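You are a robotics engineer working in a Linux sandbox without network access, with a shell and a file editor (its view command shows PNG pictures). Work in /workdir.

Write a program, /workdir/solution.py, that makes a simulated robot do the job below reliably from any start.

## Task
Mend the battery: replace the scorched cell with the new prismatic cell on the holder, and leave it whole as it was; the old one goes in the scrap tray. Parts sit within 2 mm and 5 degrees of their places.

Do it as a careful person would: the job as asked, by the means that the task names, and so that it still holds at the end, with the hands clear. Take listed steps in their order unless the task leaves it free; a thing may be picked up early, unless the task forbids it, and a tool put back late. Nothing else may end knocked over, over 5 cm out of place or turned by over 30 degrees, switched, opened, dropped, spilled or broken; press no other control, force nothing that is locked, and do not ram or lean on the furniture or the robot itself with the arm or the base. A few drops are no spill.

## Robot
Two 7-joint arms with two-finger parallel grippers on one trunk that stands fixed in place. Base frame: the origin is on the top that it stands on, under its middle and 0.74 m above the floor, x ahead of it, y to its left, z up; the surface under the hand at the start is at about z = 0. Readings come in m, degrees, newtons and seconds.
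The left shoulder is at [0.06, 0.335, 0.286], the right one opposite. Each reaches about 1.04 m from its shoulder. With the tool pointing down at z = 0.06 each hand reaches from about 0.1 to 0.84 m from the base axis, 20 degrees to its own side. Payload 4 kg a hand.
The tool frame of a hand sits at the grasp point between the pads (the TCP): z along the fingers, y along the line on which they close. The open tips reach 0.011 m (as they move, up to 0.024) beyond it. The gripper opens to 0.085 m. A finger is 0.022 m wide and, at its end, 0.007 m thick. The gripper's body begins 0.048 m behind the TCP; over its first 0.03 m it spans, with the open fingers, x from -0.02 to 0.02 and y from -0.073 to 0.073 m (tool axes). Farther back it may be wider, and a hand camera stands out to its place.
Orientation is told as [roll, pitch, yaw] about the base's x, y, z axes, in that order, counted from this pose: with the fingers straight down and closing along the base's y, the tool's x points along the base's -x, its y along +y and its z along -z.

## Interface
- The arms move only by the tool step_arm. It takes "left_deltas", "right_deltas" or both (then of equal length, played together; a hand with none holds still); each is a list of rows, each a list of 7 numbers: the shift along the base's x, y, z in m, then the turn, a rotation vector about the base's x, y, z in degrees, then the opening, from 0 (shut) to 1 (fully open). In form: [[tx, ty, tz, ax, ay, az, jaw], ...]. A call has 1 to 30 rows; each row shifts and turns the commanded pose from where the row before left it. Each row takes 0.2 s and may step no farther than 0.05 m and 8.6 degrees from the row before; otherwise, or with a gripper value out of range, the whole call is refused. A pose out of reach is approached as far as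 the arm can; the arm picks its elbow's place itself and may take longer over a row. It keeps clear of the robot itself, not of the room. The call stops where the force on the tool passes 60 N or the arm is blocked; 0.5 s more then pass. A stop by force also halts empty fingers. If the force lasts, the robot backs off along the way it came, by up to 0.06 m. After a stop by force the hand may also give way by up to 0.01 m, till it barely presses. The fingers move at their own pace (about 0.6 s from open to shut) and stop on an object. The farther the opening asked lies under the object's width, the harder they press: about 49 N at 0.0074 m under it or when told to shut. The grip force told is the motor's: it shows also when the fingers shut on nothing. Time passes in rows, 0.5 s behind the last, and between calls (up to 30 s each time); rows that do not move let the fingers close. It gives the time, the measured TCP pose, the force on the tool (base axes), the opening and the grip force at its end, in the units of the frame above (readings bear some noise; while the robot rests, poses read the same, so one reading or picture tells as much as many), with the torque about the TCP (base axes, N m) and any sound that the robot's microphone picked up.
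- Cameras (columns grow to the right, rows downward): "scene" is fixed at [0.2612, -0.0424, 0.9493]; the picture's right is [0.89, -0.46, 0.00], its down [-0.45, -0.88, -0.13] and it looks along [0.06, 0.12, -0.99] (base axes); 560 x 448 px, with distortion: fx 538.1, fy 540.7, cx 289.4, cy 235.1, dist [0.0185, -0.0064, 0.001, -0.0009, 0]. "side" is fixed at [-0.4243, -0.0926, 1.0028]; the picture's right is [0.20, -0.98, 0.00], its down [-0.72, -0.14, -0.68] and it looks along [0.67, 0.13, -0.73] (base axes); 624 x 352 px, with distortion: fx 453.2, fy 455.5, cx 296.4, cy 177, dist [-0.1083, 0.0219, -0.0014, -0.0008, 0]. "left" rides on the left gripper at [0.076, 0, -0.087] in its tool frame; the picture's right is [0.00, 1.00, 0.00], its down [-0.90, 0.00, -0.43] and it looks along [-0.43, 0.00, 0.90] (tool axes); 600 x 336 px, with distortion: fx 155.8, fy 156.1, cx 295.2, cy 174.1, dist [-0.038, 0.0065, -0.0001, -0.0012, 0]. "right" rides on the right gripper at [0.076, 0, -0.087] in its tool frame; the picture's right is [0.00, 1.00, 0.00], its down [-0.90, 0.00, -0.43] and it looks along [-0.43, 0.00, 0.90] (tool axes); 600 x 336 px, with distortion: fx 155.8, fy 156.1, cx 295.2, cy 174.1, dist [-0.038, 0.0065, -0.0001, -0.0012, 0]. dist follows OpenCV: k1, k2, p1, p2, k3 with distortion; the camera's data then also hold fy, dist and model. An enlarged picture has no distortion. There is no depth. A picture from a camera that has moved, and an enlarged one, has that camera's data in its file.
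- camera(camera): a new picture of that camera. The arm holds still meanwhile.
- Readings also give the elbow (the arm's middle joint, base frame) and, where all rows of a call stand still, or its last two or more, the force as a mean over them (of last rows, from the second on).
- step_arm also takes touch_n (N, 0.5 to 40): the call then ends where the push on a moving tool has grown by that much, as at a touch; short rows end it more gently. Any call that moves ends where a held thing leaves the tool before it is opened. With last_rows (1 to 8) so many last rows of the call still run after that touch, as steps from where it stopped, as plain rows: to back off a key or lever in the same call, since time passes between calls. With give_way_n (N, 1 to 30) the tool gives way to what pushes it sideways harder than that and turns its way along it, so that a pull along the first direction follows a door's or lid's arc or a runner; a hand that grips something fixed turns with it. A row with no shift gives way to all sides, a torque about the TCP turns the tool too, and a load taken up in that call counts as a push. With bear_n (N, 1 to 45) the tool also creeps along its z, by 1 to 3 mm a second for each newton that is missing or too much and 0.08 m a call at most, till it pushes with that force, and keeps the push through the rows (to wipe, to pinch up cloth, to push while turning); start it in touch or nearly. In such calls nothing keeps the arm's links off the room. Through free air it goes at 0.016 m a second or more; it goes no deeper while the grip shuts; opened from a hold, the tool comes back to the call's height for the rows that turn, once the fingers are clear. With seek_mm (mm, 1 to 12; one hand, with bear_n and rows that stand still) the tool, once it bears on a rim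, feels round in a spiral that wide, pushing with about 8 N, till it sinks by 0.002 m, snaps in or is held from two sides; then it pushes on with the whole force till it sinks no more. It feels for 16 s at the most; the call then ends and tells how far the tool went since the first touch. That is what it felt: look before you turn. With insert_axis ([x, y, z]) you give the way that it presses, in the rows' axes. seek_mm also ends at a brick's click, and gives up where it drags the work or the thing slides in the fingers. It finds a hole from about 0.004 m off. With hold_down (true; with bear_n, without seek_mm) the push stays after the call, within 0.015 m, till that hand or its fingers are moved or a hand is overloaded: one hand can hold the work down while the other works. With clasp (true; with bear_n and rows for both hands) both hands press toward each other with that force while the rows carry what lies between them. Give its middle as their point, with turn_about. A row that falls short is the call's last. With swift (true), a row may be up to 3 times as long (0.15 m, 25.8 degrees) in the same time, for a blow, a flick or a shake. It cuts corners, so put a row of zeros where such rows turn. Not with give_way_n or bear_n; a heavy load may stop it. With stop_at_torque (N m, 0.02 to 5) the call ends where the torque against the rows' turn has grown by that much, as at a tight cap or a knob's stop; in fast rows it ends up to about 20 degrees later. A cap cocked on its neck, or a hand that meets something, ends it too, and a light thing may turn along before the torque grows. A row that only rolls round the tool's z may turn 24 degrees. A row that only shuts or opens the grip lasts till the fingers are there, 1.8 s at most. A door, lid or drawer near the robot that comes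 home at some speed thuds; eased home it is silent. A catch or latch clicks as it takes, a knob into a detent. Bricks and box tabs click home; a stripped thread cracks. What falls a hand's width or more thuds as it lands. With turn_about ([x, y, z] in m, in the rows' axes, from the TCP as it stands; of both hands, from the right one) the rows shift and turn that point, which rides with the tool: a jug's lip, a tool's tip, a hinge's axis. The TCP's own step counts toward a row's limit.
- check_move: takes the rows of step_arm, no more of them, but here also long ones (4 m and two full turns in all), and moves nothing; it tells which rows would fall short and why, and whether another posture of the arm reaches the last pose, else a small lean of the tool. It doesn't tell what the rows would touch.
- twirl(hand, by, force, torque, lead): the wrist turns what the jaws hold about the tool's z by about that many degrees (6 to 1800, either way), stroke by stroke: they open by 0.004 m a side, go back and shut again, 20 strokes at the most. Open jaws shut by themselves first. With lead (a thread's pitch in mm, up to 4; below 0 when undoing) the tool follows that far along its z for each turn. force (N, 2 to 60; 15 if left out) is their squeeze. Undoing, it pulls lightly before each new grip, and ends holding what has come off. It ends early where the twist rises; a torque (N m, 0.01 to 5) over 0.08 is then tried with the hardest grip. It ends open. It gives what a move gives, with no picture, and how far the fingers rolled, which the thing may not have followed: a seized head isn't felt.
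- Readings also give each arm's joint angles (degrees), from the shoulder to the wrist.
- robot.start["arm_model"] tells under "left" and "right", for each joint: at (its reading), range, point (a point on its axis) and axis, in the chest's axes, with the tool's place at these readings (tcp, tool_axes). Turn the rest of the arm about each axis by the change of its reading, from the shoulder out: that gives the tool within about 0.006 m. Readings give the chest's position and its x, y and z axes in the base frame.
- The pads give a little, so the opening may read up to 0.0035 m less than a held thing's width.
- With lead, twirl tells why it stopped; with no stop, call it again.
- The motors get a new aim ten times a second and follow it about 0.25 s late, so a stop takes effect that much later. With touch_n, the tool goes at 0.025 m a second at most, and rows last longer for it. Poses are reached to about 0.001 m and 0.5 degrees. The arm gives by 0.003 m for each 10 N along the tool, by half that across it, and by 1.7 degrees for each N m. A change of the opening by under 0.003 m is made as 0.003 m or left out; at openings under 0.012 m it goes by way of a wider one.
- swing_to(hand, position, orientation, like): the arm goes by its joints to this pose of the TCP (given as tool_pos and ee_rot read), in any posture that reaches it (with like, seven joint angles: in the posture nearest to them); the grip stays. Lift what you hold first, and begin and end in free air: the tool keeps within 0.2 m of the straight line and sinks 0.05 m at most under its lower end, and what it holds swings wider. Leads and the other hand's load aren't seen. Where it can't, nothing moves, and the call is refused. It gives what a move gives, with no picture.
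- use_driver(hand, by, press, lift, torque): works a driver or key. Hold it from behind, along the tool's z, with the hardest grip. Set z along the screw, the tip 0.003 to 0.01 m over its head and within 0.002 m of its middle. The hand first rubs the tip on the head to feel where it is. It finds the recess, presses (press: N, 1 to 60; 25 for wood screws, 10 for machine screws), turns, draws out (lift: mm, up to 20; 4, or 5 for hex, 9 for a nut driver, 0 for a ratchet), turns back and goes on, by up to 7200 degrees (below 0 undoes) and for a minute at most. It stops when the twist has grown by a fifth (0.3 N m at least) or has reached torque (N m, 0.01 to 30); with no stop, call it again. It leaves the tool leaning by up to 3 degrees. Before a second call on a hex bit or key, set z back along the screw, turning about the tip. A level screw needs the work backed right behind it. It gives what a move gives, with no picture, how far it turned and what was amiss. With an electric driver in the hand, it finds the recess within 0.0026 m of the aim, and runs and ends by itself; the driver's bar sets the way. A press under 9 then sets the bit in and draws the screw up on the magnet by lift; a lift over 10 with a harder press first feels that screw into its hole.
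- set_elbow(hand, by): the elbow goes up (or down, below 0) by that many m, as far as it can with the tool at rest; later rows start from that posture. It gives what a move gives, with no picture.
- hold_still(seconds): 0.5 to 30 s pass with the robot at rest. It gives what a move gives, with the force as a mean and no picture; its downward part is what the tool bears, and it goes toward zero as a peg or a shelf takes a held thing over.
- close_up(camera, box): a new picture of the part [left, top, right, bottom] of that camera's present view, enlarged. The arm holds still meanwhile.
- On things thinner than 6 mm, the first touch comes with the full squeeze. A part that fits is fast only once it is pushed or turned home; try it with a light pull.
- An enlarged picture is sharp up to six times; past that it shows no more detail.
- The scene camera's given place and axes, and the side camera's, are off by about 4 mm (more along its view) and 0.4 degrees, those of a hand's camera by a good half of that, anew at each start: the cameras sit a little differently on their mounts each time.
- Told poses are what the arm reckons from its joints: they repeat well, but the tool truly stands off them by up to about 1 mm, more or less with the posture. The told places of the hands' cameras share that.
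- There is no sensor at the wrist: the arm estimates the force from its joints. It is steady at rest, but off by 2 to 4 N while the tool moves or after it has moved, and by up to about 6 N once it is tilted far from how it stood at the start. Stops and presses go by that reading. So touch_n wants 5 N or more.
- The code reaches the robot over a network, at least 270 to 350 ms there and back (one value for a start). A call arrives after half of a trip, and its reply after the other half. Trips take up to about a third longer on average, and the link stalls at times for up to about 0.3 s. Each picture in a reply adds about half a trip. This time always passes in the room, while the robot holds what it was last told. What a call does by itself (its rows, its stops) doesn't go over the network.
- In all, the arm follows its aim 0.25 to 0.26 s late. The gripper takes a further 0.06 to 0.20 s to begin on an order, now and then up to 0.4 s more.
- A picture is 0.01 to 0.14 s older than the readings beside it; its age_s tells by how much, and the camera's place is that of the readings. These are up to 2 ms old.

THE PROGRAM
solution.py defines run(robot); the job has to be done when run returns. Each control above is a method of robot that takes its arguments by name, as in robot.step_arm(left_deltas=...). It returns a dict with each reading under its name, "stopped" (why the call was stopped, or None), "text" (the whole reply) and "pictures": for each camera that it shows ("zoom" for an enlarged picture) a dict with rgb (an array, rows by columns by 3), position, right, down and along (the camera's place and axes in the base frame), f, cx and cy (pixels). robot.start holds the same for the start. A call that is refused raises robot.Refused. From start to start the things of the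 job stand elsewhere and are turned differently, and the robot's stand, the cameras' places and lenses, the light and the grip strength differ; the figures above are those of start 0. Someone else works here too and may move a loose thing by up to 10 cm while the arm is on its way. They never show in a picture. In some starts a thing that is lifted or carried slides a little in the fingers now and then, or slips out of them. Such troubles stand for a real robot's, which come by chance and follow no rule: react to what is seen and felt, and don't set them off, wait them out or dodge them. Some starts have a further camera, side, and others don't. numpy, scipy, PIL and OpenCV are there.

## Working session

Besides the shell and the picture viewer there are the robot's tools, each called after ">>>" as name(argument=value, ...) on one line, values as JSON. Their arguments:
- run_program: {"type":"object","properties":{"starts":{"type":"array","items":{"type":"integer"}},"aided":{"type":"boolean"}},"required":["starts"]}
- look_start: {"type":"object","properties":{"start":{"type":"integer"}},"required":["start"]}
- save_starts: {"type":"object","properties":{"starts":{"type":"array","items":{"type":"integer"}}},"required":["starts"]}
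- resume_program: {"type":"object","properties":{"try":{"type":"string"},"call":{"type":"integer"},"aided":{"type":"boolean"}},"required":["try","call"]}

Start 0 reads:
clock: 0.0
left_tool_pos: [0.4299, 0.1615, 0.2737]
left_ee_rot: [0.0, -0.1, 0.0]
left_force: [0.0, 0.0, 0.0]
left_torque: [0.0, 0.0, 0.0]
left_opening: 0.0851
left_finger_force: 0.0
left_joint angles: [-4.1, 19.5, -38.6, 93.9, 12.7, 71.0, 142.9]
left_elbow: [0.1959, 0.346, 0.684]
right_tool_pos: [0.4379, -0.1403, 0.3369]
right_ee_rot: [-0.1, 0.0, 0.1]
right_force: [0.0, 0.0, 0.0]
right_torque: [0.0, 0.0, 0.0]
right_opening: 0.0851
right_finger_force: 0.1
right_joint angles: [-0.7, 19.6, -39.1, 81.8, 12.4, 83.0, 141.8]
right_elbow: [0.197, -0.339, 0.684]
chest position: [-0.0, 0.0, 0.2857]
chest axes: [[1.0, 0.0, 0.0], [0.0, 1.0, 0.0], [0.0, 0.0, 1.0]]
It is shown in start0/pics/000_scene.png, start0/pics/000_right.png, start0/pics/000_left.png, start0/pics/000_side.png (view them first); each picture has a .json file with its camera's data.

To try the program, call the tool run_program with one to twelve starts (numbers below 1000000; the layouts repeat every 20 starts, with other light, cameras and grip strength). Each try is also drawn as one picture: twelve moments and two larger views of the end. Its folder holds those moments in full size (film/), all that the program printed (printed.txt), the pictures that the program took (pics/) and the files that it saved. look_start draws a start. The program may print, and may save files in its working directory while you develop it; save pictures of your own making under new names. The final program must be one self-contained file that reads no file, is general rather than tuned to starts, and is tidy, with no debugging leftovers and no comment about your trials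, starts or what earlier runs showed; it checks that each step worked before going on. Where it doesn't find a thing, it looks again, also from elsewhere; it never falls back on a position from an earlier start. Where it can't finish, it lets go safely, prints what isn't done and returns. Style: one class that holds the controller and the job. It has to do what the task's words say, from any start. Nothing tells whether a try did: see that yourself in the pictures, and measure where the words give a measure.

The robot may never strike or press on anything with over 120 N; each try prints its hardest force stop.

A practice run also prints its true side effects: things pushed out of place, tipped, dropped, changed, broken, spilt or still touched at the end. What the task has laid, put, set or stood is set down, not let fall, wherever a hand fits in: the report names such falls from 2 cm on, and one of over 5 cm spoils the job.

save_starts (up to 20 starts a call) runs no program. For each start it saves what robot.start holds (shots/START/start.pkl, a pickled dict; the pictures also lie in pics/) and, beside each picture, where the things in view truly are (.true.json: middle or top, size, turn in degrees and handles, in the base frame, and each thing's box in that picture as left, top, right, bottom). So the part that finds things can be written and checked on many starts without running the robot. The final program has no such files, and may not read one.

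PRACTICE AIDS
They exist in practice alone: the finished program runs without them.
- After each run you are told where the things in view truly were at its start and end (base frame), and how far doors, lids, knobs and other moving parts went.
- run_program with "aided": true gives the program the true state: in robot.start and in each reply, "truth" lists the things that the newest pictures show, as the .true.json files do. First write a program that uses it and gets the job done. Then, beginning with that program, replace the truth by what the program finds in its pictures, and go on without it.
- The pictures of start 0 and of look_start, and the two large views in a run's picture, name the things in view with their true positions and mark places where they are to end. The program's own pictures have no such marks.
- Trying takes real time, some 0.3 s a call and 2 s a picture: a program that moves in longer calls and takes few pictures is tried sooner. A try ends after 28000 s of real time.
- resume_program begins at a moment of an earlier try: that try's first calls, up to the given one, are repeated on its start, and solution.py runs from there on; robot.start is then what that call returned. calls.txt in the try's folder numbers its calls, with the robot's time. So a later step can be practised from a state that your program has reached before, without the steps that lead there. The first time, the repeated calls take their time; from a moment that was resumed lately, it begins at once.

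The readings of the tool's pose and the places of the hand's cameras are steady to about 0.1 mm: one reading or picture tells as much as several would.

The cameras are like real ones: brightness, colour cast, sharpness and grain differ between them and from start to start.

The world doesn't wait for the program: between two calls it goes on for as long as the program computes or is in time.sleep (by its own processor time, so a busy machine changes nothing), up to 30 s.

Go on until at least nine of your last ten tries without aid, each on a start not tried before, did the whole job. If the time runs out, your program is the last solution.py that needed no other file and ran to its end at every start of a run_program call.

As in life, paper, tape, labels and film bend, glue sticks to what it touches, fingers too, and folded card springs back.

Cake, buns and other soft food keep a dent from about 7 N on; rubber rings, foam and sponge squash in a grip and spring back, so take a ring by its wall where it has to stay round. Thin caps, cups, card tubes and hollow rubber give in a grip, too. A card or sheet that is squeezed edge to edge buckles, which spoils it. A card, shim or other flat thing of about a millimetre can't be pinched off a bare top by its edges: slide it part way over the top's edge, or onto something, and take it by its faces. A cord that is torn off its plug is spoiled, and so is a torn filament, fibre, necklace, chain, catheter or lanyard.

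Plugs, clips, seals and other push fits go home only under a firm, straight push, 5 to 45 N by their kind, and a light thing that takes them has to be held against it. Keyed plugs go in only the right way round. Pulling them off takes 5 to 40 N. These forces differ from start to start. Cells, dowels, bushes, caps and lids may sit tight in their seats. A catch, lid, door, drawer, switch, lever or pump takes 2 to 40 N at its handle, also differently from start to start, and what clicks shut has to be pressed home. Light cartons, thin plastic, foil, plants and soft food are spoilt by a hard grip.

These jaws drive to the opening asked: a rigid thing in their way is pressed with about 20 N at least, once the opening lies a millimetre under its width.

```bash
cd /workdir; ls -laR . | head -50; for f in start0/pics/*.json; do echo $f; cat $f; echo; done; nproc; free -g; python3 -c "import cv2, scipy, numpy; print(cv2.__version__, scipy.__version__, numpy.__version__)"
```

```text
.:
total 16
drwxr-xr-x  4 agent agent 4096 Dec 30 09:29 .
drwxr-xr-x 22 root  root  4096 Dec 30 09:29 ..
drwxr-xr-x  2 agent agent 4096 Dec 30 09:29 pics
drwxr-xr-x  3 agent agent 4096 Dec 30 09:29 start0

./pics:
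total 8
drwxr-xr-x 2 agent agent 4096 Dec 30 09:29 .
drwxr-xr-x 4 agent agent 4096 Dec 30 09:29 ..

./start0:
total 12
drwxr-xr-x 3 agent agent 4096 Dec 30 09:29 .
drwxr-xr-x 4 agent agent 4096 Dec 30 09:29 ..
drwxr-xr-x 2 agent agent 4096 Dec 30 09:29 pics

./start0/pics:
total 1376
drwxr-xr-x 2 agent agent   4096 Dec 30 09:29 .
drwxr-xr-x 3 agent agent   4096 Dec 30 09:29 ..
-rw-r--r-- 1 agent agent    274 Jan  1  1970 000_left.json
-rw-r--r-- 1 agent agent 334234 Jan  1  1970 000_left.png
-rw-r--r-- 1 agent agent    274 Jan  1  1970 000_right.json
-rw-r--r-- 1 agent agent 325495 Jan  1  1970 000_right.png
-rw-r--r-- 1 agent agent    277 Jan  1  1970 000_scene.json
-rw-r--r-- 1 agent agent 347023 Jan  1  1970 000_scene.png
-rw-r--r-- 1 agent agent    280 Jan  1  1970 000_side.json
-rw-r--r-- 1 agent agent 368963 Jan  1  1970 000_side.png
start0/pics/000_left.json
{"position": [0.3546, 0.1619, 0.3616], "right": [0.0005, 1.0, 0.0007], "down": [0.9022, -0.0008, 0.4314], "along": [0.4314, 0.0004, -0.9022], "f": 155.8, "cx": 295.2, "cy": 174.1, "fy": 156.1, "dist": [-0.038, 0.0065, -0.0001, -0.0012, 0], "model": "radial", "age_s": 0.026}
start0/pics/000_right.json
{"position": [0.362, -0.1399, 0.4249], "right": [-0.0011, 1.0, 0.0002], "down": [0.9026, 0.0009, 0.4304], "along": [0.4304, 0.0007, -0.9026], "f": 155.8, "cx": 295.2, "cy": 174.1, "fy": 156.1, "dist": [-0.038, 0.0065, -0.0001, -0.0012, 0], "model": "radial", "age_s": 0.022}
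start0/pics/000_scene.json
{"position": [0.2612, -0.0424, 0.9493], "right": [0.8894, -0.4571, 0.0], "down": [-0.4531, -0.8817, -0.1316], "along": [0.0602, 0.1171, -0.9913], "f": 538.1, "cx": 289.4, "cy": 235.1, "fy": 540.7, "dist": [0.0185, -0.0064, 0.001, -0.0009, 0], "model": "radial", "age_s": 0.077}
start0/pics/000_side.json
{"position": [-0.4243, -0.0926, 1.0028], "right": [0.1969, -0.9804, 0.0], "down": [-0.7156, -0.1437, -0.6836], "along": [0.6702, 0.1346, -0.7299], "f": 453.2, "cx": 296.4, "cy": 177.0, "fy": 455.5, "dist": [-0.1083, 0.0219, -0.0014, -0.0008, 0], "model": "radial", "age_s": 0.093}
2
               total        used        free      shared  buff/cache   available
Mem:               3           0           3           0           0           3
Swap:              0           0           0
4.12.0 1.16.1 2.3.5
```

View /workdir/start0/pics/000_scene.png

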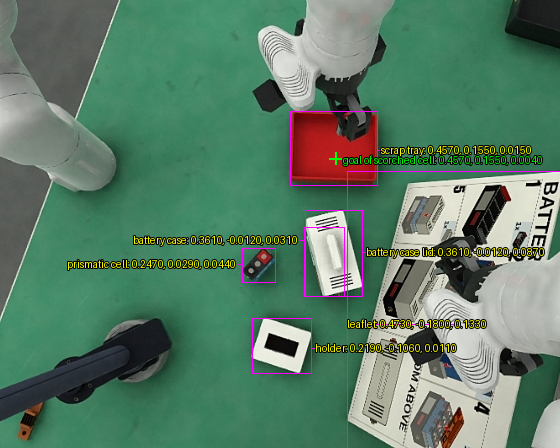

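View /workdir/start0/pics/000_right.png

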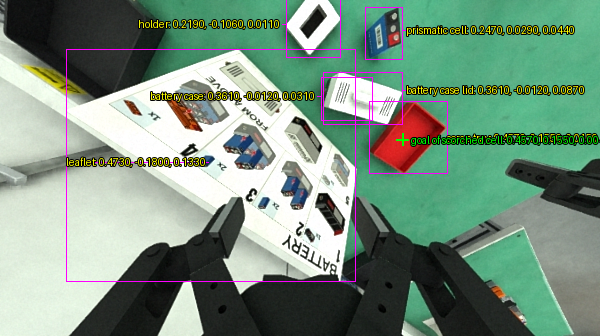

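View /workdir/start0/pics/000_left.png

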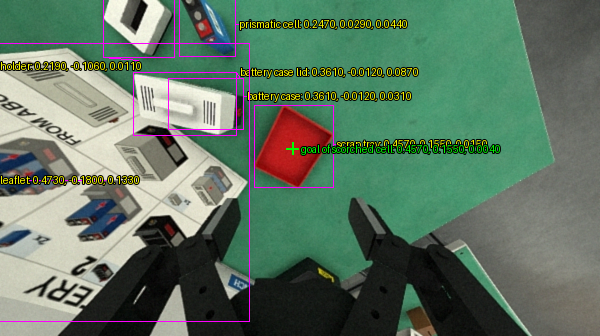

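View /workdir/start0/pics/000_side.png

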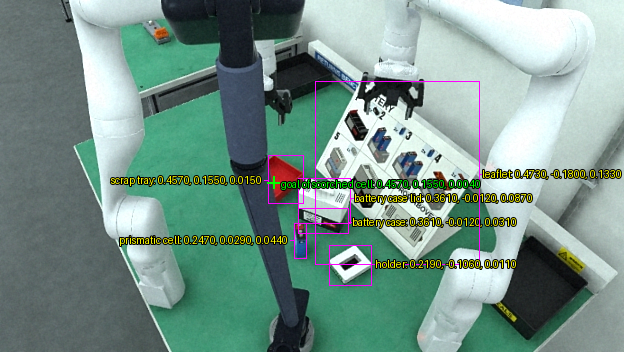

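>>> save_starts(starts=[0,1,2,3,4,5,6,7,8,9,10,11,12,13,14,15,16,17,18,19])

```text
shots/0: start.pkl, pics/000_scene.true.json, pics/000_right.true.json, pics/000_left.true.json, pics/000_side.true.json
shots/1: start.pkl, pics/000_scene.true.json, pics/000_right.true.json, pics/000_left.true.json, pics/000_side.true.json
shots/2: start.pkl, pics/000_scene.true.json, pics/000_right.true.json, pics/000_left.true.json, pics/000_side.true.json
shots/3: start.pkl, pics/000_scene.true.json, pics/000_right.true.json, pics/000_left.true.json, pics/000_side.true.json
shots/4: start.pkl, pics/000_scene.true.json, pics/000_right.true.json, pics/000_left.true.json, pics/000_side.true.json
shots/5: start.pkl, pics/000_scene.true.json, pics/000_right.true.json, pics/000_left.true.json, pics/000_side.true.json
shots/6: start.pkl, pics/000_scene.true.json, pics/000_right.true.json, pics/000_left.true.json, pics/000_side.true.json
shots/7: start.pkl, pics/000_scene.true.json, pics/000_right.true.json, pics/000_left.true.json, pics/000_side.true.json
shots/8: start.pkl, pics/000_scene.true.json, pics/000_right.true.json, pics/000_left.true.json, pics/000_side.true.json
shots/9: start.pkl, pics/000_scene.true.json, pics/000_right.true.json, pics/000_left.true.json, pics/000_side.true.json
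shots/10: start.pkl, pics/000_scene.true.json, pics/000_right.true.json, pics/000_left.true.json, pics/000_side.true.json
shots/11: start.pkl, pics/000_scene.true.json, pics/000_right.true.json, pics/000_left.true.json, pics/000_side.true.json
shots/12: start.pkl, pics/000_scene.true.json, pics/000_right.true.json, pics/000_left.true.json, pics/000_side.true.json
shots/13: start.pkl, pics/000_scene.true.json, pics/000_right.true.json, pics/000_left.true.json, pics/000_side.true.json
shots/14: start.pkl, pics/000_scene.true.json, pics/000_right.true.json, pics/000_left.true.json, pics/000_side.true.json
shots/15: start.pkl, pics/000_scene.true.json, pics/000_right.true.json, pics/000_left.true.json, pics/000_side.true.json
shots/16: start.pkl, pics/000_scene.true.json, pics/000_right.true.json, pics/000_left.true.json, pics/000_side.true.json
shots/17: start.pkl, pics/000_scene.true.json, pics/000_right.true.json, pics/000_left.true.json, pics/000_side.true.json
shots/18: start.pkl, pics/000_scene.true.json, pics/000_right.true.json, pics/000_left.true.json, pics/000_side.true.json
shots/19: start.pkl, pics/000_scene.true.json, pics/000_right.true.json, pics/000_left.true.json, pics/000_side.true.json
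```

```bash
cd /workdir; ls -R . | head -60
```

```text
.:
pics
shots
start0

./pics:

./shots:
0
1
10
11
12
13
14
15
16
17
18
19
2
3
4
5
6
7
8
9

./shots/0:
pics
start.pkl

./shots/0/pics:
000_left.json
000_left.png
000_left.true.json
000_right.json
000_right.png
000_right.true.json
000_scene.json
000_scene.png
000_scene.true.json
000_side.json
000_side.png
000_side.true.json

./shots/1:
pics
start.pkl

./shots/1/pics:
000_left.json
000_left.png
000_left.true.json
000_right.json
000_right.png
000_right.true.json
000_scene.json
000_scene.png
```

```bash
cd /workdir; cat shots/0/pics/000_scene.true.json; echo; python3 -c "
import pickle
s=pickle.load(open('shots/0/start.pkl','rb'))
for k,v in s.items():
    if k=='pictures':
        for c,p in v.items(): print(c,{a:(b if a!='rgb' else b.shape) for a,b in p.items()})
    else: print(k,':',v)
"
```

```text
{"time_s": 0.0, "things": [{"name": "battery case", "centre": [0.361, -0.012, 0.031], "size": [0.13, 0.06, 0.062], "yaw": -104.0, "tilt": 0, "foot_top_z": [0.0, 0.062], "box": [304, 227, 344, 296]}, {"name": "prismatic cell", "centre": [0.247, 0.029, 0.044], "size": [0.024, 0.052, 0.088], "yaw": 110.0, "tilt": 0, "foot_top_z": [0.0, 0.088], "box": [242, 248, 275, 282]}, {"name": "battery case lid", "centre": [0.361, -0.012, 0.087], "size": [0.124, 0.06, 0.077], "yaw": -104.0, "tilt": 0, "foot_top_z": [0.048, 0.125], "box": [305, 210, 362, 296]}, {"name": "scrap tray", "top": [0.457, 0.155, 0.004], "size": [0.14, 0.11], "yaw": 151.0}, {"name": "leaflet", "centre": [0.473, -0.18, 0.133], "size": [0.42, 0.193, 0.265], "yaw": -133.0, "tilt": 0, "foot_top_z": [0.0, 0.265], "box": [347, 171, 567, 473]}, {"name": "scrap tray", "centre": [0.457, 0.155, 0.015], "size": [0.15, 0.12, 0.03], "yaw": 151.0, "tilt": 0, "foot_top_z":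 [0.0, 0.03], "box": [290, 111, 377, 185]}, {"name": "holder", "centre": [0.219, -0.106, 0.011], "size": [0.07, 0.086, 0.022], "yaw": -135.0, "tilt": 0, "foot_top_z": [0.0, 0.022], "box": [252, 318, 311, 373]}]}
stopped : None
text : clock: 0.0
left_tool_pos: [0.4299, 0.1615, 0.2737]
left_ee_rot: [0.0, -0.1, 0.0]
left_force: [0.0, 0.0, 0.0]
left_torque: [0.0, 0.0, 0.0]
left_opening: 0.0851
left_finger_force: 0.0
left_joint angles: [-4.1, 19.5, -38.6, 93.9, 12.7, 71.0, 142.9]
left_elbow: [0.1959, 0.346, 0.684]
right_tool_pos: [0.4379, -0.1403, 0.3369]
right_ee_rot: [-0.1, 0.0, 0.1]
right_force: [0.0, 0.0, 0.0]
right_torque: [0.0, 0.0, 0.0]
right_opening: 0.0851
right_finger_force: 0.1
right_joint angles: [-0.7, 19.6, -39.1, 81.8, 12.4, 83.0, 141.8]
right_elbow: [0.197, -0.339, 0.684]
chest position: [-0.0, 0.0, 0.2857]
chest axes: [[1.0, 0.0, 0.0], [0.0, 1.0, 0.0], [0.0, 0.0, 1.0]]
clock : 0.0
left_tool_pos : [0.4299, 0.1615, 0.2737]
left_ee_rot : [0.0, -0.1, 0.0]
left_force : [0.0, 0.0, 0.0]
left_torque : [0.0, 0.0, 0.0]
left_opening : 0.0851
left_finger_force : 0.0
left_joint angles : [-4.1, 19.5, -38.6, 93.9, 12.7, 71.0, 142.9]
left_elbow : [0.1959, 0.346, 0.684]
right_tool_pos : [0.4379, -0.1403, 0.3369]
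right_ee_rot : [-0.1, 0.0, 0.1]
right_force : [0.0, 0.0, 0.0]
right_torque : [0.0, 0.0, 0.0]
right_opening : 0.0851
right_finger_force : 0.1
right_joint angles : [-0.7, 19.6, -39.1, 81.8, 12.4, 83.0, 141.8]
right_elbow : [0.197, -0.339, 0.684]
chest position : [-0.0, 0.0, 0.2857]
chest axes : [[1.0, 0.0, 0.0], [0.0, 1.0, 0.0], [0.0, 0.0, 1.0]]
scene {'position': array([ 0.2612, -0.0424,  0.9493]), 'right': array([ 0.8894, -0.4571,  0.    ]), 'down': array([-0.4531, -0.8817, -0.1316]), 'along': array([ 0.0602,  0.1171, -0.9913]), 'f': 538.1, 'cx': 289.4, 'cy': 235.1, 'fy': 540.7, 'dist': array([ 0.0185, -0.0064,  0.001 , -0.0009,  0.    ]), 'model': 'radial', 'age_s': 0.077, 'rgb': (448, 560, 3)}
right {'position': array([ 0.362 , -0.1399,  0.4249]), 'right': array([-1.1e-03,  1.0e+00,  2.0e-04]), 'down': array([9.026e-01, 9.000e-04, 4.304e-01]), 'along': array([ 4.304e-01,  7.000e-04, -9.026e-01]), 'f': 155.8, 'cx': 295.2, 'cy': 174.1, 'fy': 156.1, 'dist': array([-0.038 ,  0.0065, -0.0001, -0.0012,  0.    ]), 'model': 'radial', 'age_s': 0.022, 'rgb': (336, 600, 3)}
left {'position': array([0.3546, 0.1619, 0.3616]), 'right': array([5.e-04, 1.e+00, 7.e-04]), 'down': array([ 9.022e-01, -8.000e-04,  4.314e-01]), 'along': array([ 4.314e-01,  4.000e-04, -9.022e-01]), 'f': 155.8, 'cx': 295.2, 'cy': 174.1, 'fy': 156.1, 'dist': array([-0.038 ,  0.0065, -0.0001, -0.0012,  0.    ]), 'model': 'radial', 'age_s': 0.026, 'rgb': (336, 600, 3)}
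side {'position': array([-0.4243, -0.0926,  1.0028]), 'right': array([ 0.1969, -0.9804,  0.    ]), 'down': array([-0.7156, -0.1437, -0.6836]), 'along': array([ 0.6702,  0.1346, -0.7299]), 'f': 453.2, 'cx': 296.4, 'cy': 177.0, 'fy': 455.5, 'dist': array([-0.1083,  0.0219, -0.0014, -0.0008,  0.    ]), 'model': 'radial', 'age_s': 0.093, 'rgb': (352, 624, 3)}
arm_model : {'left': {'at': [-4.07, 19.48, -38.59, 93.9, 12.74, 70.99, 142.94], 'range': [[-175.0, 175.0], [-126.0, 126.0], [-175.0, 175.0], [2.0, 145.0], [-175.0, 175.0], [-117.0, 117.0], [-175.0, 175.0]], 'point': [[0.06, 0.33, -0.1283], [0.0596, 0.3354, 0.0], [0.1292, 0.3467, 0.1984], [0.1958, 0.3465, 0.398], [0.3497, 0.2224, 0.3318], [0.4296, 0.1618, 0.2974], [0.4298, 0.1616, 0.13]], 'axis': [[0.0, 0.0, -1.0], [-0.0711, 0.9975, 0.0], [0.3327, 0.0237, 0.9427], [0.5311, 0.8214, -0.2081], [0.7549, -0.5702, -0.3242], [0.6029, 0.7978, 0.0005], [0.0017, -0.0006, -1.0]], 'slides': [False, False, False, False, False, False, False], 'tcp': [0.43, 0.1615, -0.0121], 'tool_axes': [[-1.0, 0.0003, -0.0017], [0.0003, 1.0, -0.0006], [0.0017, -0.0006, -1.0]]}, 'right': {'at': [-0.73, 19.55, -39.12, 81.79, 12.36, 82.97, 141.81], 'range': [[-175.0, 175.0], [-126.0, 126.0], [-175.0, 175.0], [2.0, 145.0], [-175.0, 175.0], [-117.0, 117.0], [-175.0, 175.0]], 'point': [[0.06, -0.33, -0.1283], [0.0599, -0.3354, 0.0], [0.1303, -0.3426, 0.1983], [0.1969, -0.3385, 0.3979], [0.3556, -0.2054, 0.3737], [0.4381, -0.1402, 0.3607], [0.4381, -0.1402, 0.1933]], 'axis': [[0.0, 0.0, 1.0], [0.0127, 0.9999, 0.0], [-0.3347, 0.0042, -0.9423], [-0.5847, 0.7833, 0.2112], [-0.7792, -0.6147, 0.1224], [-0.6195, 0.785, -0.0012], [-0.0007, 0.001, 1.0]], 'slides': [False, False, False, False, False, False, False], 'tcp': [0.4382, -0.1404, 0.0512], 'tool_axes': [[-1.0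, -0.0015, -0.0007], [-0.0015, 1.0, -0.001], [0.0007, -0.001, -1.0]]}}
```

```bash
cd /workdir; python3 -c "
import json,pickle,glob
for i in range(20):
    s=pickle.load(open(f'shots/{i}/start.pkl','rb'))
    print('---',i, list(s['pictures']), s['left_tool_pos'], s['right_tool_pos'], s['chest position'], s['pictures']['scene']['position'], s['pictures']['scene']['rgb'].shape, s['pictures']['left']['rgb'].shape, s['pictures']['left']['f'])
    seen={}
    for f in glob.glob(f'shots/{i}/pics/*.true.json'):
        d=json.load(open(f))
        d = d if isinstance(d,list) else d.get('things',d)
        for t in d:
            seen[t['name']]=t
    for n,t in sorted(seen.items()):
        print('   ',{k:v for k,v in t.items() if k!='box'})
" | cut -c1-260
```

```text
--- 0 ['scene', 'right', 'left', 'side'] [0.4299, 0.1615, 0.2737] [0.4379, -0.1403, 0.3369] [-0.0, 0.0, 0.2857] [ 0.2612 -0.0424  0.9493] (448, 560, 3) (336, 600, 3) 155.8
    {'name': 'battery case', 'centre': [0.361, -0.012, 0.031], 'size': [0.13, 0.06, 0.062], 'yaw': -104.0, 'tilt': 0, 'foot_top_z': [0.0, 0.062]}
    {'name': 'battery case lid', 'centre': [0.361, -0.012, 0.087], 'size': [0.124, 0.06, 0.077], 'yaw': -104.0, 'tilt': 0, 'foot_top_z': [0.048, 0.125]}
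    {'name': 'holder', 'centre': [0.219, -0.106, 0.011], 'size': [0.07, 0.086, 0.022], 'yaw': -135.0, 'tilt': 0, 'foot_top_z': [0.0, 0.022]}
    {'name': 'leaflet', 'centre': [0.473, -0.18, 0.133], 'size': [0.42, 0.193, 0.265], 'yaw': -133.0, 'tilt': 0, 'foot_top_z': [0.0, 0.265]}
    {'name': 'prismatic cell', 'centre': [0.247, 0.029, 0.044], 'size': [0.024, 0.052, 0.088], 'yaw': 110.0, 'tilt': 0, 'foot_top_z': [0.0, 0.088]}
    {'name': 'scrap tray', 'centre': [0.457, 0.155, 0.015], 'size': [0.15, 0.12, 0.03], 'yaw': 151.0, 'tilt': 0, 'foot_top_z': [0.0, 0.03]}
--- 1 ['scene', 'right', 'left', 'side'] [0.5404, 0.0557, 0.3104] [0.4571, -0.2931, 0.3106] [0.0001, -0.0, 0.2858] [0.0938 0.1603 1.2328] (448, 560, 3) (336, 600, 3) 155.8
    {'name': 'battery case', 'centre': [0.471, -0.115, 0.031], 'size': [0.13, 0.06, 0.062], 'yaw': -95.0, 'tilt': 0, 'foot_top_z': [0.0, 0.062]}
    {'name': 'battery case lid', 'centre': [0.471, -0.115, 0.087], 'size': [0.124, 0.06, 0.077], 'yaw': -95.0, 'tilt': 0, 'foot_top_z': [0.048, 0.125]}
    {'name': 'holder', 'centre': [0.43, -0.42, 0.011], 'size': [0.07, 0.086, 0.022], 'yaw': -90.0, 'tilt': 0, 'foot_top_z': [0.0, 0.022]}
    {'name': 'leaflet', 'centre': [0.673, -0.205, 0.133], 'size': [0.42, 0.193, 0.265], 'yaw': -98.0, 'tilt': 0, 'foot_top_z': [0.0, 0.265]}
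    {'name': 'prismatic cell', 'centre': [0.32, -0.177, 0.044], 'size': [0.024, 0.052, 0.088], 'yaw': 48.0, 'tilt': 0, 'foot_top_z': [0.0, 0.088]}
    {'name': 'scrap tray', 'centre': [0.45, 0.07, 0.015], 'size': [0.15, 0.12, 0.03], 'yaw': -90.0, 'tilt': 0, 'foot_top_z': [0.0, 0.03]}
--- 2 ['scene', 'right', 'left', 'side'] [0.4224, 0.182, 0.2757] [0.4208, -0.1855, 0.2708] [0.0002, -0.0, 0.2858] [0.0911 0.1705 0.89  ] (448, 560, 3) (336, 600, 3) 155.8
    {'name': 'battery case', 'centre': [0.348, 0.0, 0.031], 'size': [0.13, 0.06, 0.062], 'yaw': -91.0, 'tilt': 0, 'foot_top_z': [0.0, 0.062]}
    {'name': 'battery case lid', 'centre': [0.348, 0.0, 0.087], 'size': [0.124, 0.06, 0.077], 'yaw': -91.0, 'tilt': 0, 'foot_top_z': [0.048, 0.125]}
    {'name': 'holder', 'centre': [0.148, -0.177, 0.011], 'size': [0.07, 0.086, 0.022], 'yaw': -135.0, 'tilt': 0, 'foot_top_z': [0.0, 0.022]}
    {'name': 'leaflet', 'centre': [0.53, -0.213, 0.133], 'size': [0.42, 0.193, 0.265], 'yaw': -145.0, 'tilt': 0, 'foot_top_z': [0.0, 0.265]}
    {'name': 'prismatic cell', 'centre': [0.247, -0.091, 0.044], 'size': [0.024, 0.052, 0.088], 'yaw': -164.0, 'tilt': 0, 'foot_top_z': [0.0, 0.088]}
    {'name': 'scrap tray', 'centre': [0.509, 0.156, 0.015], 'size': [0.15, 0.12, 0.03], 'yaw': -135.0, 'tilt': 0, 'foot_top_z': [0.0, 0.03]}
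--- 3 ['scene', 'right', 'left', 'side'] [0.4597, -0.0164, 0.3629] [0.3811, -0.4974, 0.3423] [0.0002, 0.0001, 0.286] [-0.1069 -0.2338  1.0023] (448, 560, 3) (336, 600, 3) 155.8
    {'name': 'battery case', 'centre': [0.21, -0.171, 0.031], 'size': [0.13, 0.06, 0.062], 'yaw': -110.0, 'tilt': 0, 'foot_top_z': [0.0, 0.062]}
    {'name': 'battery case lid', 'centre': [0.21, -0.171, 0.087], 'size': [0.124, 0.06, 0.077], 'yaw': -110.0, 'tilt': 0, 'foot_top_z': [0.048, 0.125]}
    {'name': 'holder', 'centre': [0.33, -0.37, 0.011], 'size': [0.07, 0.086, 0.022], 'yaw': -90.0, 'tilt': 0, 'foot_top_z': [0.0, 0.022]}
    {'name': 'leaflet', 'centre': [0.567, -0.125, 0.133], 'size': [0.42, 0.193, 0.265], 'yaw': -86.0, 'tilt': 0, 'foot_top_z': [0.0, 0.265]}
    {'name': 'prismatic cell', 'centre': [0.422, -0.383, 0.044], 'size': [0.024, 0.052, 0.088], 'yaw': 65.0, 'tilt': 0, 'foot_top_z': [0.0, 0.088]}
    {'name': 'scrap tray', 'centre': [0.35, 0.12, 0.015], 'size': [0.15, 0.12, 0.03], 'yaw': -90.0, 'tilt': 0, 'foot_top_z': [0.0, 0.03]}
--- 4 ['scene', 'right', 'left', 'side'] [0.3582, 0.1153, 0.3578] [0.4613, -0.287, 0.327] [-0.0, 0.0, 0.2859] [ 0.5541 -0.0866  0.9749] (448, 560, 3) (336, 600, 3) 155.8
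    {'name': 'battery case', 'centre': [0.255, -0.051, 0.031], 'size': [0.13, 0.06, 0.062], 'yaw': -135.0, 'tilt': 0, 'foot_top_z': [0.0, 0.062]}
    {'name': 'battery case lid', 'centre': [0.255, -0.051, 0.087], 'size': [0.124, 0.06, 0.077], 'yaw': -135.0, 'tilt': 0, 'foot_top_z': [0.048, 0.125]}
    {'name': 'leaflet', 'centre': [0.519, -0.111, 0.133], 'size': [0.42, 0.193, 0.265], 'yaw': -135.0, 'tilt': 0, 'foot_top_z': [0.0, 0.265]}
    {'name': 'prismatic cell', 'centre': [0.179, -0.03, 0.044], 'size': [0.024, 0.052, 0.088], 'yaw': -21.0, 'tilt': 0, 'foot_top_z': [0.0, 0.088]}
    {'name': 'scrap tray', 'centre': [0.509, 0.156, 0.015], 'size': [0.15, 0.12, 0.03], 'yaw': -135.0, 'tilt': 0, 'foot_top_z': [0.0, 0.03]}
--- 5 ['scene', 'right', 'left', 'side'] [0.5432, 0.0283, 0.2962] [0.402, -0.3661, 0.2969] [0.0001, -0.0, 0.2857] [-0.0272 -0.1864  0.971 ] (448, 560, 3) (336, 600, 3) 155.8
    {'name': 'battery case', 'centre': [0.112, -0.076, 0.031], 'size': [0.13, 0.06, 0.062], 'yaw': -69.0, 'tilt': 0, 'foot_top_z': [0.0, 0.062]}
    {'name': 'battery case lid', 'centre': [0.112, -0.076, 0.087], 'size': [0.124, 0.06, 0.077], 'yaw': -69.0, 'tilt': 0, 'foot_top_z': [0.048, 0.125]}
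    {'name': 'holder', 'centre': [0.18, -0.22, 0.011], 'size': [0.07, 0.086, 0.022], 'yaw': -90.0, 'tilt': 0, 'foot_top_z': [0.0, 0.022]}
    {'name': 'leaflet', 'centre': [0.458, 0.128, 0.133], 'size': [0.42, 0.193, 0.265], 'yaw': -73.0, 'tilt': 0, 'foot_top_z': [0.0, 0.265]}
    {'name': 'prismatic cell', 'centre': [0.198, -0.042, 0.044], 'size': [0.024, 0.052, 0.088], 'yaw': 9.0, 'tilt': 0, 'foot_top_z': [0.0, 0.088]}
    {'name': 'scrap tray', 'top': [0.193, 0.109, 0.004], 'size': [0.14, 0.11], 'yaw': 22.0}
    {'name': 'seal bin', 'centre': [0.51, -0.53, 0.025], 'size': [0.18, 0.22, 0.05], 'yaw': -90.0, 'tilt': 0, 'foot_top_z': [0.0, 0.05]}
--- 6 ['scene', 'right', 'left', 'side'] [0.4562, 0.058, 0.3627] [0.4642, -0.2831, 0.2534] [-0.0001, -0.0001, 0.2857] [ 0.0669 -0.351   1.2842] (448, 560, 3) (336, 600, 3) 155.8
    {'name': 'battery case', 'centre': [0.352, -0.082, 0.031], 'size': [0.13, 0.06, 0.062], 'yaw': -7.0, 'tilt': 0, 'foot_top_z': [0.0, 0.062]}
    {'name': 'battery case lid', 'centre': [0.352, -0.082, 0.087], 'size': [0.124, 0.06, 0.077], 'yaw': -7.0, 'tilt': 0, 'foot_top_z': [0.048, 0.125]}
    {'name': 'holder', 'centre': [0.53, -0.276, 0.011], 'size': [0.07, 0.086, 0.022], 'yaw': -45.0, 'tilt': 0, 'foot_top_z': [0.0, 0.022]}
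    {'name': 'leaflet', 'centre': [0.587, 0.018, 0.133], 'size': [0.42, 0.193, 0.265], 'yaw': -48.0, 'tilt': 0, 'foot_top_z': [0.0, 0.265]}
    {'name': 'prismatic cell', 'centre': [0.464, -0.177, 0.044], 'size': [0.024, 0.052, 0.088], 'yaw': 70.0, 'tilt': 0, 'foot_top_z': [0.0, 0.088]}
    {'name': 'scrap tray', 'centre': [0.198, 0.085, 0.015], 'size': [0.15, 0.12, 0.03], 'yaw': -45.0, 'tilt': 0, 'foot_top_z': [0.0, 0.03]}
--- 7 ['scene', 'right', 'left', 'side'] [0.437, 0.1437, 0.3389] [0.4946, -0.2967, 0.2786] [-0.0001, 0.0, 0.2857] [ 0.4521 -0.3922  1.3062] (448, 560, 3) (336, 600, 3) 155.8
    {'name': 'battery case', 'centre': [0.395, -0.094, 0.031], 'size': [0.13, 0.06, 0.062], 'yaw': -3.0, 'tilt': 0, 'foot_top_z': [0.0, 0.062]}
    {'name': 'battery case lid', 'centre': [0.395, -0.094, 0.087], 'size': [0.124, 0.06, 0.077], 'yaw': -3.0, 'tilt': 0, 'foot_top_z': [0.048, 0.125]}
    {'name': 'holder', 'centre': [0.62, 0.03, 0.011], 'size': [0.07, 0.086, 0.022], 'yaw': 0.0, 'tilt': 0, 'foot_top_z': [0.0, 0.022]}
    {'name': 'leaflet', 'centre': [0.49, 0.312, 0.133], 'size': [0.42, 0.193, 0.265], 'yaw': -9.0, 'tilt': 0, 'foot_top_z': [0.0, 0.265]}
    {'name': 'prismatic cell', 'centre': [0.696, 0.105, 0.044], 'size': [0.024, 0.052, 0.088], 'yaw': -17.0, 'tilt': 0, 'foot_top_z': [0.0, 0.088]}
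    {'name': 'scrap tray', 'centre': [0.382, 0.09, 0.015], 'size': [0.15, 0.12, 0.03], 'yaw': 168.0, 'tilt': 0, 'foot_top_z': [0.0, 0.03]}
--- 8 ['scene', 'right', 'left', 'side'] [0.4581, -0.0411, 0.3624] [0.3835, -0.4956, 0.353] [-0.0001, 0.0001, 0.2857] [ 0.0154 -0.1708  1.0049] (448, 560, 3) (336, 600, 3) 155.8
    {'name': 'battery case', 'centre': [0.328, -0.199, 0.031], 'size': [0.13, 0.06, 0.062], 'yaw': -101.0, 'tilt': 0, 'foot_top_z': [0.0, 0.062]}
    {'name': 'battery case lid', 'centre': [0.328, -0.199, 0.087], 'size': [0.124, 0.06, 0.077], 'yaw': -101.0, 'tilt': 0, 'foot_top_z': [0.048, 0.125]}
    {'name': 'holder', 'centre': [0.28, -0.37, 0.011], 'size': [0.07, 0.086, 0.022], 'yaw': -90.0, 'tilt': 0, 'foot_top_z': [0.0, 0.022]}
    {'name': 'leaflet', 'centre': [0.505, -0.279, 0.133], 'size': [0.42, 0.193, 0.265], 'yaw': -88.0, 'tilt': 0, 'foot_top_z': [0.0, 0.265]}
    {'name': 'prismatic cell', 'centre': [0.141, -0.175, 0.044], 'size': [0.024, 0.052, 0.088], 'yaw': -45.0, 'tilt': 0, 'foot_top_z': [0.0, 0.088]}
    {'name': 'scrap tray', 'centre': [0.3, 0.12, 0.015], 'size': [0.15, 0.12, 0.03], 'yaw': -90.0, 'tilt': 0, 'foot_top_z': [0.0, 0.03]}
    {'name': 'seal bin', 'centre': [0.61, -0.68, 0.025], 'size': [0.18, 0.22, 0.05], 'yaw': -90.0, 'tilt': 0, 'foot_top_z': [0.0, 0.05]}
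--- 9 ['scene', 'right', 'left', 'side'] [0.5373, 0.0835, 0.3007] [0.5227, -0.4121, 0.2973] [0.0001, 0.0001, 0.2859] [-0.003  -0.0982  1.0121] (448, 560, 3) (336, 600, 3) 155.8
    {'name': 'battery case', 'centre': [0.229, -0.061, 0.031], 'size': [0.13, 0.06, 0.062], 'yaw': -97.0, 'tilt': 0, 'foot_top_z': [0.0, 0.062]}
    {'name': 'battery case lid', 'centre': [0.229, -0.061, 0.087], 'size': [0.124, 0.06, 0.077], 'yaw': -97.0, 'tilt': 0, 'foot_top_z': [0.048, 0.125]}
    {'name': 'holder', 'centre': [0.28, -0.37, 0.011], 'size': [0.07, 0.086, 0.022], 'yaw': -90.0, 'tilt': 0, 'foot_top_z': [0.0, 0.022]}
    {'name': 'leaflet', 'centre': [0.53, -0.248, 0.133], 'size': [0.42, 0.193, 0.265], 'yaw': -89.0, 'tilt': 0, 'foot_top_z': [0.0, 0.265]}
    {'name': 'prismatic cell', 'centre': [0.232, -0.213, 0.044], 'size': [0.024, 0.052, 0.088], 'yaw': -37.0, 'tilt': 0, 'foot_top_z': [0.0, 0.088]}
    {'name': 'scrap tray', 'centre': [0.3, 0.12, 0.015], 'size': [0.15, 0.12, 0.03], 'yaw': -90.0, 'tilt': 0, 'foot_top_z': [0.0, 0.03]}
    {'name': 'seal bin', 'centre': [0.61, -0.68, 0.025], 'size': [0.18, 0.22, 0.05], 'yaw': -90.0, 'tilt': 0, 'foot_top_z': [0.0, 0.05]}
    {'name': 'tag bin', 'centre': [0.61, 0.38, 0.025], 'size': [0.18, 0.22, 0.05], 'yaw': -90.0, 'tilt': 0, 'foot_top_z': [0.0, 0.05]}
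--- 10 ['scene', 'right', 'left', 'side'] [0.4463, 0.1089, 0.2883] [0.3826, -0.255, 0.3488] [0.0001, -0.0, 0.2856] [ 0.5751 -0.2993  0.989 ] (448, 560, 3) (336, 600, 3) 155.8
    {'name': 'battery case', 'centre': [0.365, -0.1, 0.031], 'size': [0.13, 0.06, 0.062], 'yaw': 24.0, 'tilt': 0, 'foot_top_z': [0.0, 0.062]}
    {'name': 'battery case lid', 'centre': [0.365, -0.1, 0.087], 'size': [0.124, 0.06, 0.077], 'yaw': 24.0, 'tilt': 0, 'foot_top_z': [0.048, 0.125]}
    {'name': 'holder', 'centre': [0.588, 0.051, 0.011], 'size': [0.07, 0.086, 0.022], 'yaw': 1.0, 'tilt': 0, 'foot_top_z': [0.0, 0.022]}
    {'name': 'leaflet', 'centre': [0.404, 0.333, 0.133], 'size': [0.42, 0.193, 0.265], 'yaw': -14.0, 'tilt': 0, 'foot_top_z': [0.0, 0.265]}
    {'name': 'prismatic cell', 'centre': [0.637, 0.092, 0.044], 'size': [0.024, 0.052, 0.088], 'yaw': -158.0, 'tilt': 0, 'foot_top_z': [0.0, 0.088]}
    {'name': 'scrap tray', 'centre': [0.337, 0.088, 0.015], 'size': [0.15, 0.12, 0.03], 'yaw': -16.0, 'tilt': 0, 'foot_top_z': [0.0, 0.03]}
--- 11 ['scene', 'right', 'left', 'side'] [0.4468, 0.1088, 0.2698] [0.3688, -0.2742, 0.3247] [0.0001, 0.0003, 0.2857] [0.1806 0.0736 0.9633] (448, 560, 3) (336, 600, 3) 155.8
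    {'name': 'battery case', 'centre': [0.426, -0.108, 0.031], 'size': [0.13, 0.06, 0.062], 'yaw': 22.0, 'tilt': 0, 'foot_top_z': [0.0, 0.062]}
    {'name': 'battery case lid', 'centre': [0.426, -0.108, 0.087], 'size': [0.124, 0.06, 0.077], 'yaw': 22.0, 'tilt': 0, 'foot_top_z': [0.048, 0.125]}
    {'name': 'holder', 'centre': [0.53, -0.276, 0.011], 'size': [0.07, 0.086, 0.022], 'yaw': -45.0, 'tilt': 0, 'foot_top_z': [0.0, 0.022]}
    {'name': 'leaflet', 'centre': [0.572, 0.041, 0.133], 'size': [0.42, 0.193, 0.265], 'yaw': -38.0, 'tilt': 0, 'foot_top_z': [0.0, 0.265]}
    {'name': 'prismatic cell', 'centre': [0.388, -0.235, 0.044], 'size': [0.024, 0.052, 0.088], 'yaw': -72.0, 'tilt': 0, 'foot_top_z': [0.0, 0.088]}
    {'name': 'scrap tray', 'centre': [0.198, 0.085, 0.015], 'size': [0.15, 0.12, 0.03], 'yaw': -45.0, 'tilt': 0, 'foot_top_z': [0.0, 0.03]}
--- 12 ['scene', 'right', 'left', 'side'] [0.443, 0.1233, 0.3378] [0.4173, -0.1929, 0.3467] [-0.0, -0.0, 0.286] [ 0.1046 -0.245   0.9508] (448, 560, 3) (336, 600, 3) 155.8
    {'name': 'battery case', 'centre': [0.347, -0.019, 0.031], 'size': [0.13, 0.06, 0.062], 'yaw': -86.0, 'tilt': 0, 'foot_top_z': [0.0, 0.062]}
    {'name': 'battery case lid', 'centre': [0.347, -0.019, 0.087], 'size': [0.124, 0.06, 0.077], 'yaw': -86.0, 'tilt': 0, 'foot_top_z': [0.048, 0.125]}
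    {'name': 'holder', 'centre': [0.46, -0.134, 0.011], 'size': [0.07, 0.086, 0.022], 'yaw': -45.0, 'tilt': 0, 'foot_top_z': [0.0, 0.022]}
    {'name': 'leaflet', 'centre': [0.556, 0.081, 0.133], 'size': [0.42, 0.193, 0.265], 'yaw': -42.0, 'tilt': 0, 'foot_top_z': [0.0, 0.265]}
    {'name': 'prismatic cell', 'centre': [0.246, -0.112, 0.044], 'size': [0.024, 0.052, 0.088], 'yaw': 140.0, 'tilt': 0, 'foot_top_z': [0.0, 0.088]}
    {'name': 'scrap tray', 'centre': [0.161, 0.052, 0.015], 'size': [0.15, 0.12, 0.03], 'yaw': -32.0, 'tilt': 0, 'foot_top_z': [0.0, 0.03]}
--- 13 ['scene', 'right', 'left', 'side'] [0.5425, -0.0279, 0.2837] [0.4846, -0.5505, 0.2938] [0.0001, -0.0001, 0.2858] [ 0.5117 -0.2562  1.0682] (448, 560, 3) (336, 600, 3) 155.8
    {'name': 'battery case', 'centre': [0.26, -0.138, 0.031], 'size': [0.13, 0.06, 0.062], 'yaw': -128.0, 'tilt': 0, 'foot_top_z': [0.0, 0.062]}
    {'name': 'battery case lid', 'centre': [0.26, -0.138, 0.087], 'size': [0.124, 0.06, 0.077], 'yaw': -128.0, 'tilt': 0, 'foot_top_z': [0.048, 0.125]}
    {'name': 'leaflet', 'centre': [0.528, -0.139, 0.133], 'size': [0.42, 0.193, 0.265], 'yaw': -144.0, 'tilt': 0, 'foot_top_z': [0.0, 0.265]}
    {'name': 'prismatic cell', 'centre': [-0.002, -0.136, 0.044], 'size': [0.024, 0.052, 0.088], 'yaw': 138.0, 'tilt': 0, 'foot_top_z': [0.0, 0.088]}
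    {'name': 'scrap tray', 'centre': [0.337, 0.067, 0.015], 'size': [0.15, 0.12, 0.03], 'yaw': -124.0, 'tilt': 0, 'foot_top_z': [0.0, 0.03]}
    {'name': 'seal bin', 'centre': [0.163, -0.559, 0.025], 'size': [0.18, 0.22, 0.05], 'yaw': -135.0, 'tilt': 0, 'foot_top_z': [0.0, 0.05]}
--- 14 ['scene', 'right', 'left', 'side'] [0.4213, 0.4525, 0.357] [0.3752, -0.0305, 0.2941] [-0.0, -0.0001, 0.2859] [0.2099 0.1598 0.9939] (448, 560, 3) (336, 600, 3) 155.8
    {'name': 'battery case', 'centre': [0.241, 0.092, 0.031], 'size': [0.13, 0.06, 0.062], 'yaw': 154.0, 'tilt': 0, 'foot_top_z': [0.0, 0.062]}
    {'name': 'battery case lid', 'centre': [0.241, 0.092, 0.087], 'size': [0.124, 0.06, 0.077], 'yaw': 154.0, 'tilt': 0, 'foot_top_z': [0.048, 0.125]}
    {'name': 'holder', 'centre': [0.148, -0.177, 0.011], 'size': [0.07, 0.086, 0.022], 'yaw': -135.0, 'tilt': 0, 'foot_top_z': [0.0, 0.022]}
    {'name': 'leaflet', 'centre': [0.585, -0.142, 0.133], 'size': [0.42, 0.193, 0.265], 'yaw': -136.0, 'tilt': 0, 'foot_top_z': [0.0, 0.265]}
    {'name': 'prismatic cell', 'centre': [0.096, 0.013, 0.044], 'size': [0.024, 0.052, 0.088], 'yaw': 142.0, 'tilt': 0, 'foot_top_z': [0.0, 0.088]}
    {'name': 'scrap tray', 'centre': [0.509, 0.156, 0.015], 'size': [0.15, 0.12, 0.03], 'yaw': -135.0, 'tilt': 0, 'foot_top_z': [0.0, 0.03]}
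--- 15 ['scene', 'right', 'left', 'side'] [0.4591, -0.0346, 0.3624] [0.498, -0.5603, 0.2738] [0.0002, 0.0001, 0.286] [-0.0761  0.0224  1.0383] (448, 560, 3) (336, 600, 3) 155.8
    {'name': 'battery case', 'centre': [0.242, -0.14, 0.031], 'size': [0.13, 0.06, 0.062], 'yaw': -76.0, 'tilt': 0, 'foot_top_z': [0.0, 0.062]}
    {'name': 'battery case lid', 'centre': [0.242, -0.14, 0.087], 'size': [0.124, 0.06, 0.077], 'yaw': -76.0, 'tilt': 0, 'foot_top_z': [0.048, 0.125]}
    {'name': 'holder', 'centre': [0.23, -0.32, 0.011], 'size': [0.07, 0.086, 0.022], 'yaw': -90.0, 'tilt': 0, 'foot_top_z': [0.0, 0.022]}
    {'name': 'leaflet', 'centre': [0.508, -0.111, 0.133], 'size': [0.42, 0.193, 0.265], 'yaw': -74.0, 'tilt': 0, 'foot_top_z': [0.0, 0.265]}
    {'name': 'prismatic cell', 'centre': [0.141, -0.09, 0.044], 'size': [0.024, 0.052, 0.088], 'yaw': -102.0, 'tilt': 0, 'foot_top_z': [0.0, 0.088]}
    {'name': 'scrap tray', 'top': [0.25, 0.17, 0.004], 'size': [0.14, 0.11], 'yaw': -90.0}
    {'name': 'seal bin', 'centre': [0.56, -0.63, 0.025], 'size': [0.18, 0.22, 0.05], 'yaw': -90.0, 'tilt': 0, 'foot_top_z': [0.0, 0.05]}
--- 16 ['scene', 'right', 'left', 'side'] [0.4799, 0.4905, 0.2955] [0.3768, 0.0061, 0.3509] [0.0002, 0.0001, 0.2859] [-0.0635 -0.0336  1.0088] (448, 560, 3) (336, 600, 3) 155.8
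    {'name': 'battery case', 'centre': [0.3, 0.082, 0.031], 'size': [0.13, 0.06, 0.062], 'yaw': -117.0, 'tilt': 0, 'foot_top_z': [0.0, 0.062]}
    {'name': 'battery case lid', 'centre': [0.3, 0.082, 0.087], 'size': [0.124, 0.06, 0.077], 'yaw': -117.0, 'tilt': 0, 'foot_top_z': [0.048, 0.125]}
    {'name': 'holder', 'centre': [0.28, -0.22, 0.011], 'size': [0.07, 0.086, 0.022], 'yaw': -90.0, 'tilt': 0, 'foot_top_z': [0.0, 0.022]}
    {'name': 'leaflet', 'centre': [0.527, -0.103, 0.133], 'size': [0.42, 0.193, 0.265], 'yaw': -80.0, 'tilt': 0, 'foot_top_z': [0.0, 0.265]}
    {'name': 'prismatic cell', 'centre': [0.116, -0.255, 0.044], 'size': [0.024, 0.052, 0.088], 'yaw': -90.0, 'tilt': 0, 'foot_top_z': [0.0, 0.088]}
    {'name': 'scrap tray', 'centre': [0.3, 0.27, 0.015], 'size': [0.15, 0.12, 0.03], 'yaw': -90.0, 'tilt': 0, 'foot_top_z': [0.0, 0.03]}
    {'name': 'tag bin', 'centre': [0.61, 0.53, 0.025], 'size': [0.18, 0.22, 0.05], 'yaw': -90.0, 'tilt': 0, 'foot_top_z': [0.0, 0.05]}
--- 17 ['scene', 'right', 'left', 'side'] [0.4597, -0.0003, 0.3624] [0.4647, -0.5195, 0.2619] [-0.0001, -0.0, 0.2857] [ 7.0000e-04 -2.4300e-02  1.0327e+00] (448, 560, 3) (336, 600, 3) 155.8
    {'name': 'battery case', 'centre': [0.231, -0.146, 0.031], 'size': [0.13, 0.06, 0.062], 'yaw': -136.0, 'tilt': 0, 'foot_top_z': [0.0, 0.062]}
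    {'name': 'battery case lid', 'centre': [0.231, -0.146, 0.087], 'size': [0.124, 0.06, 0.077], 'yaw': -136.0, 'tilt': 0, 'foot_top_z': [0.048, 0.125]}
    {'name': 'holder', 'centre': [0.28, -0.37, 0.011], 'size': [0.07, 0.086, 0.022], 'yaw': -90.0, 'tilt': 0, 'foot_top_z': [0.0, 0.022]}
    {'name': 'leaflet', 'centre': [0.539, -0.041, 0.133], 'size': [0.42, 0.193, 0.265], 'yaw': -90.0, 'tilt': 0, 'foot_top_z': [0.0, 0.265]}
    {'name': 'prismatic cell', 'centre': [0.38, -0.299, 0.044], 'size': [0.024, 0.052, 0.088], 'yaw': 13.0, 'tilt': 0, 'foot_top_z': [0.0, 0.088]}
    {'name': 'scrap tray', 'centre': [0.3, 0.12, 0.015], 'size': [0.15, 0.12, 0.03], 'yaw': -90.0, 'tilt': 0, 'foot_top_z': [0.0, 0.03]}
    {'name': 'seal bin', 'centre': [0.61, -0.68, 0.025], 'size': [0.18, 0.22, 0.05], 'yaw': -90.0, 'tilt': 0, 'foot_top_z': [0.0, 0.05]}
--- 18 ['scene', 'right', 'left', 'side'] [0.4594, -0.0217, 0.3624] [0.3834, -0.4603, 0.3271] [-0.0002, 0.0001, 0.2858] [-0.1088 -0.0235  0.7989] (448, 560, 3) (336, 600, 3) 155.8
    {'name': 'battery case', 'centre': [0.255, -0.185, 0.031], 'size': [0.13, 0.06, 0.062], 'yaw': -16.0, 'tilt': 0, 'foot_top_z': [0.0, 0.062]}
    {'name': 'battery case lid', 'centre': [0.255, -0.185, 0.087], 'size': [0.124, 0.06, 0.077], 'yaw': -16.0, 'tilt': 0, 'foot_top_z': [0.048, 0.125]}
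    {'name': 'holder', 'centre': [0.23, -0.37, 0.011], 'size': [0.07, 0.086, 0.022], 'yaw': -90.0, 'tilt': 0, 'foot_top_z': [0.0, 0.022]}
    {'name': 'leaflet', 'centre': [0.508, -0.065, 0.133], 'size': [0.42, 0.193, 0.265], 'yaw': -104.0, 'tilt': 0, 'foot_top_z': [0.0, 0.265]}
    {'name': 'prismatic cell', 'centre': [0.059, -0.174, 0.044], 'size': [0.024, 0.052, 0.088], 'yaw': 97.0, 'tilt': 0, 'foot_top_z': [0.0, 0.088]}
    {'name': 'scrap tray', 'centre': [0.25, 0.12, 0.015], 'size': [0.15, 0.12, 0.03], 'yaw': -90.0, 'tilt': 0, 'foot_top_z': [0.0, 0.03]}
    {'name': 'seal bin', 'centre': [0.56, -0.68, 0.025], 'size': [0.18, 0.22, 0.05], 'yaw': -90.0, 'tilt': 0, 'foot_top_z': [0.0, 0.05]}
--- 19 ['scene', 'right', 'left', 'side'] [0.5438, 0.4033, 0.285] [0.4453, -0.113, 0.2711] [-0.0, 0.0001, 0.2856] [0.022  0.3225 1.3578] (448, 560, 3) (336, 600, 3) 155.8
    {'name': 'battery case', 'centre': [0.25, 0.073, 0.031], 'size': [0.13, 0.06, 0.062], 'yaw': -127.0, 'tilt': 0, 'foot_top_z': [0.0, 0.062]}
    {'name': 'battery case lid', 'centre': [0.25, 0.073, 0.087], 'size': [0.124, 0.06, 0.077], 'yaw': -127.0, 'tilt': 0, 'foot_top_z': [0.048, 0.125]}
    {'name': 'holder', 'centre': [0.148, -0.177, 0.011], 'size': [0.07, 0.086, 0.022], 'yaw': -135.0, 'tilt': 0, 'foot_top_z': [0.0, 0.022]}
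    {'name': 'leaflet', 'centre': [0.55, -0.2, 0.133], 'size': [0.42, 0.193, 0.265], 'yaw': -120.0, 'tilt': 0, 'foot_top_z': [0.0, 0.265]}
    {'name': 'prismatic cell', 'centre': [0.223, -0.083, 0.044], 'size': [0.024, 0.052, 0.088], 'yaw': -92.0, 'tilt': 0, 'foot_top_z': [0.0, 0.088]}
    {'name': 'scrap tray', 'centre': [0.391, -0.002, 0.015], 'size': [0.15, 0.12, 0.03], 'yaw': 21.0, 'tilt': 0, 'foot_top_z': [0.0, 0.03]}
```

```bash
cd /workdir; mkdir -p v; python3 -c "
import pickle,numpy as np
from PIL import Image, ImageDraw
for part in range(4):
  for cam in ['scene','side']:
    ims=[]
    for i in range(part*6,min(20,part*6+6)):
        s=pickle.load(open(f'shots/{i}/start.pkl','rb'))
        im=Image.fromarray(s['pictures'][cam]['rgb']); ImageDraw.Draw(im).text((5,5),str(i),fill=(255,255,0)); ims.append(im)
    w,h=ims[0].size
    M=Image.new('RGB',(w*3,h*2))
    for k,im in enumerate(ims): M.paste(im,((k%3)*w,(k//3)*h))
    M.save(f'v/{cam}{part}.png')
"
```

```text
(no output)
```

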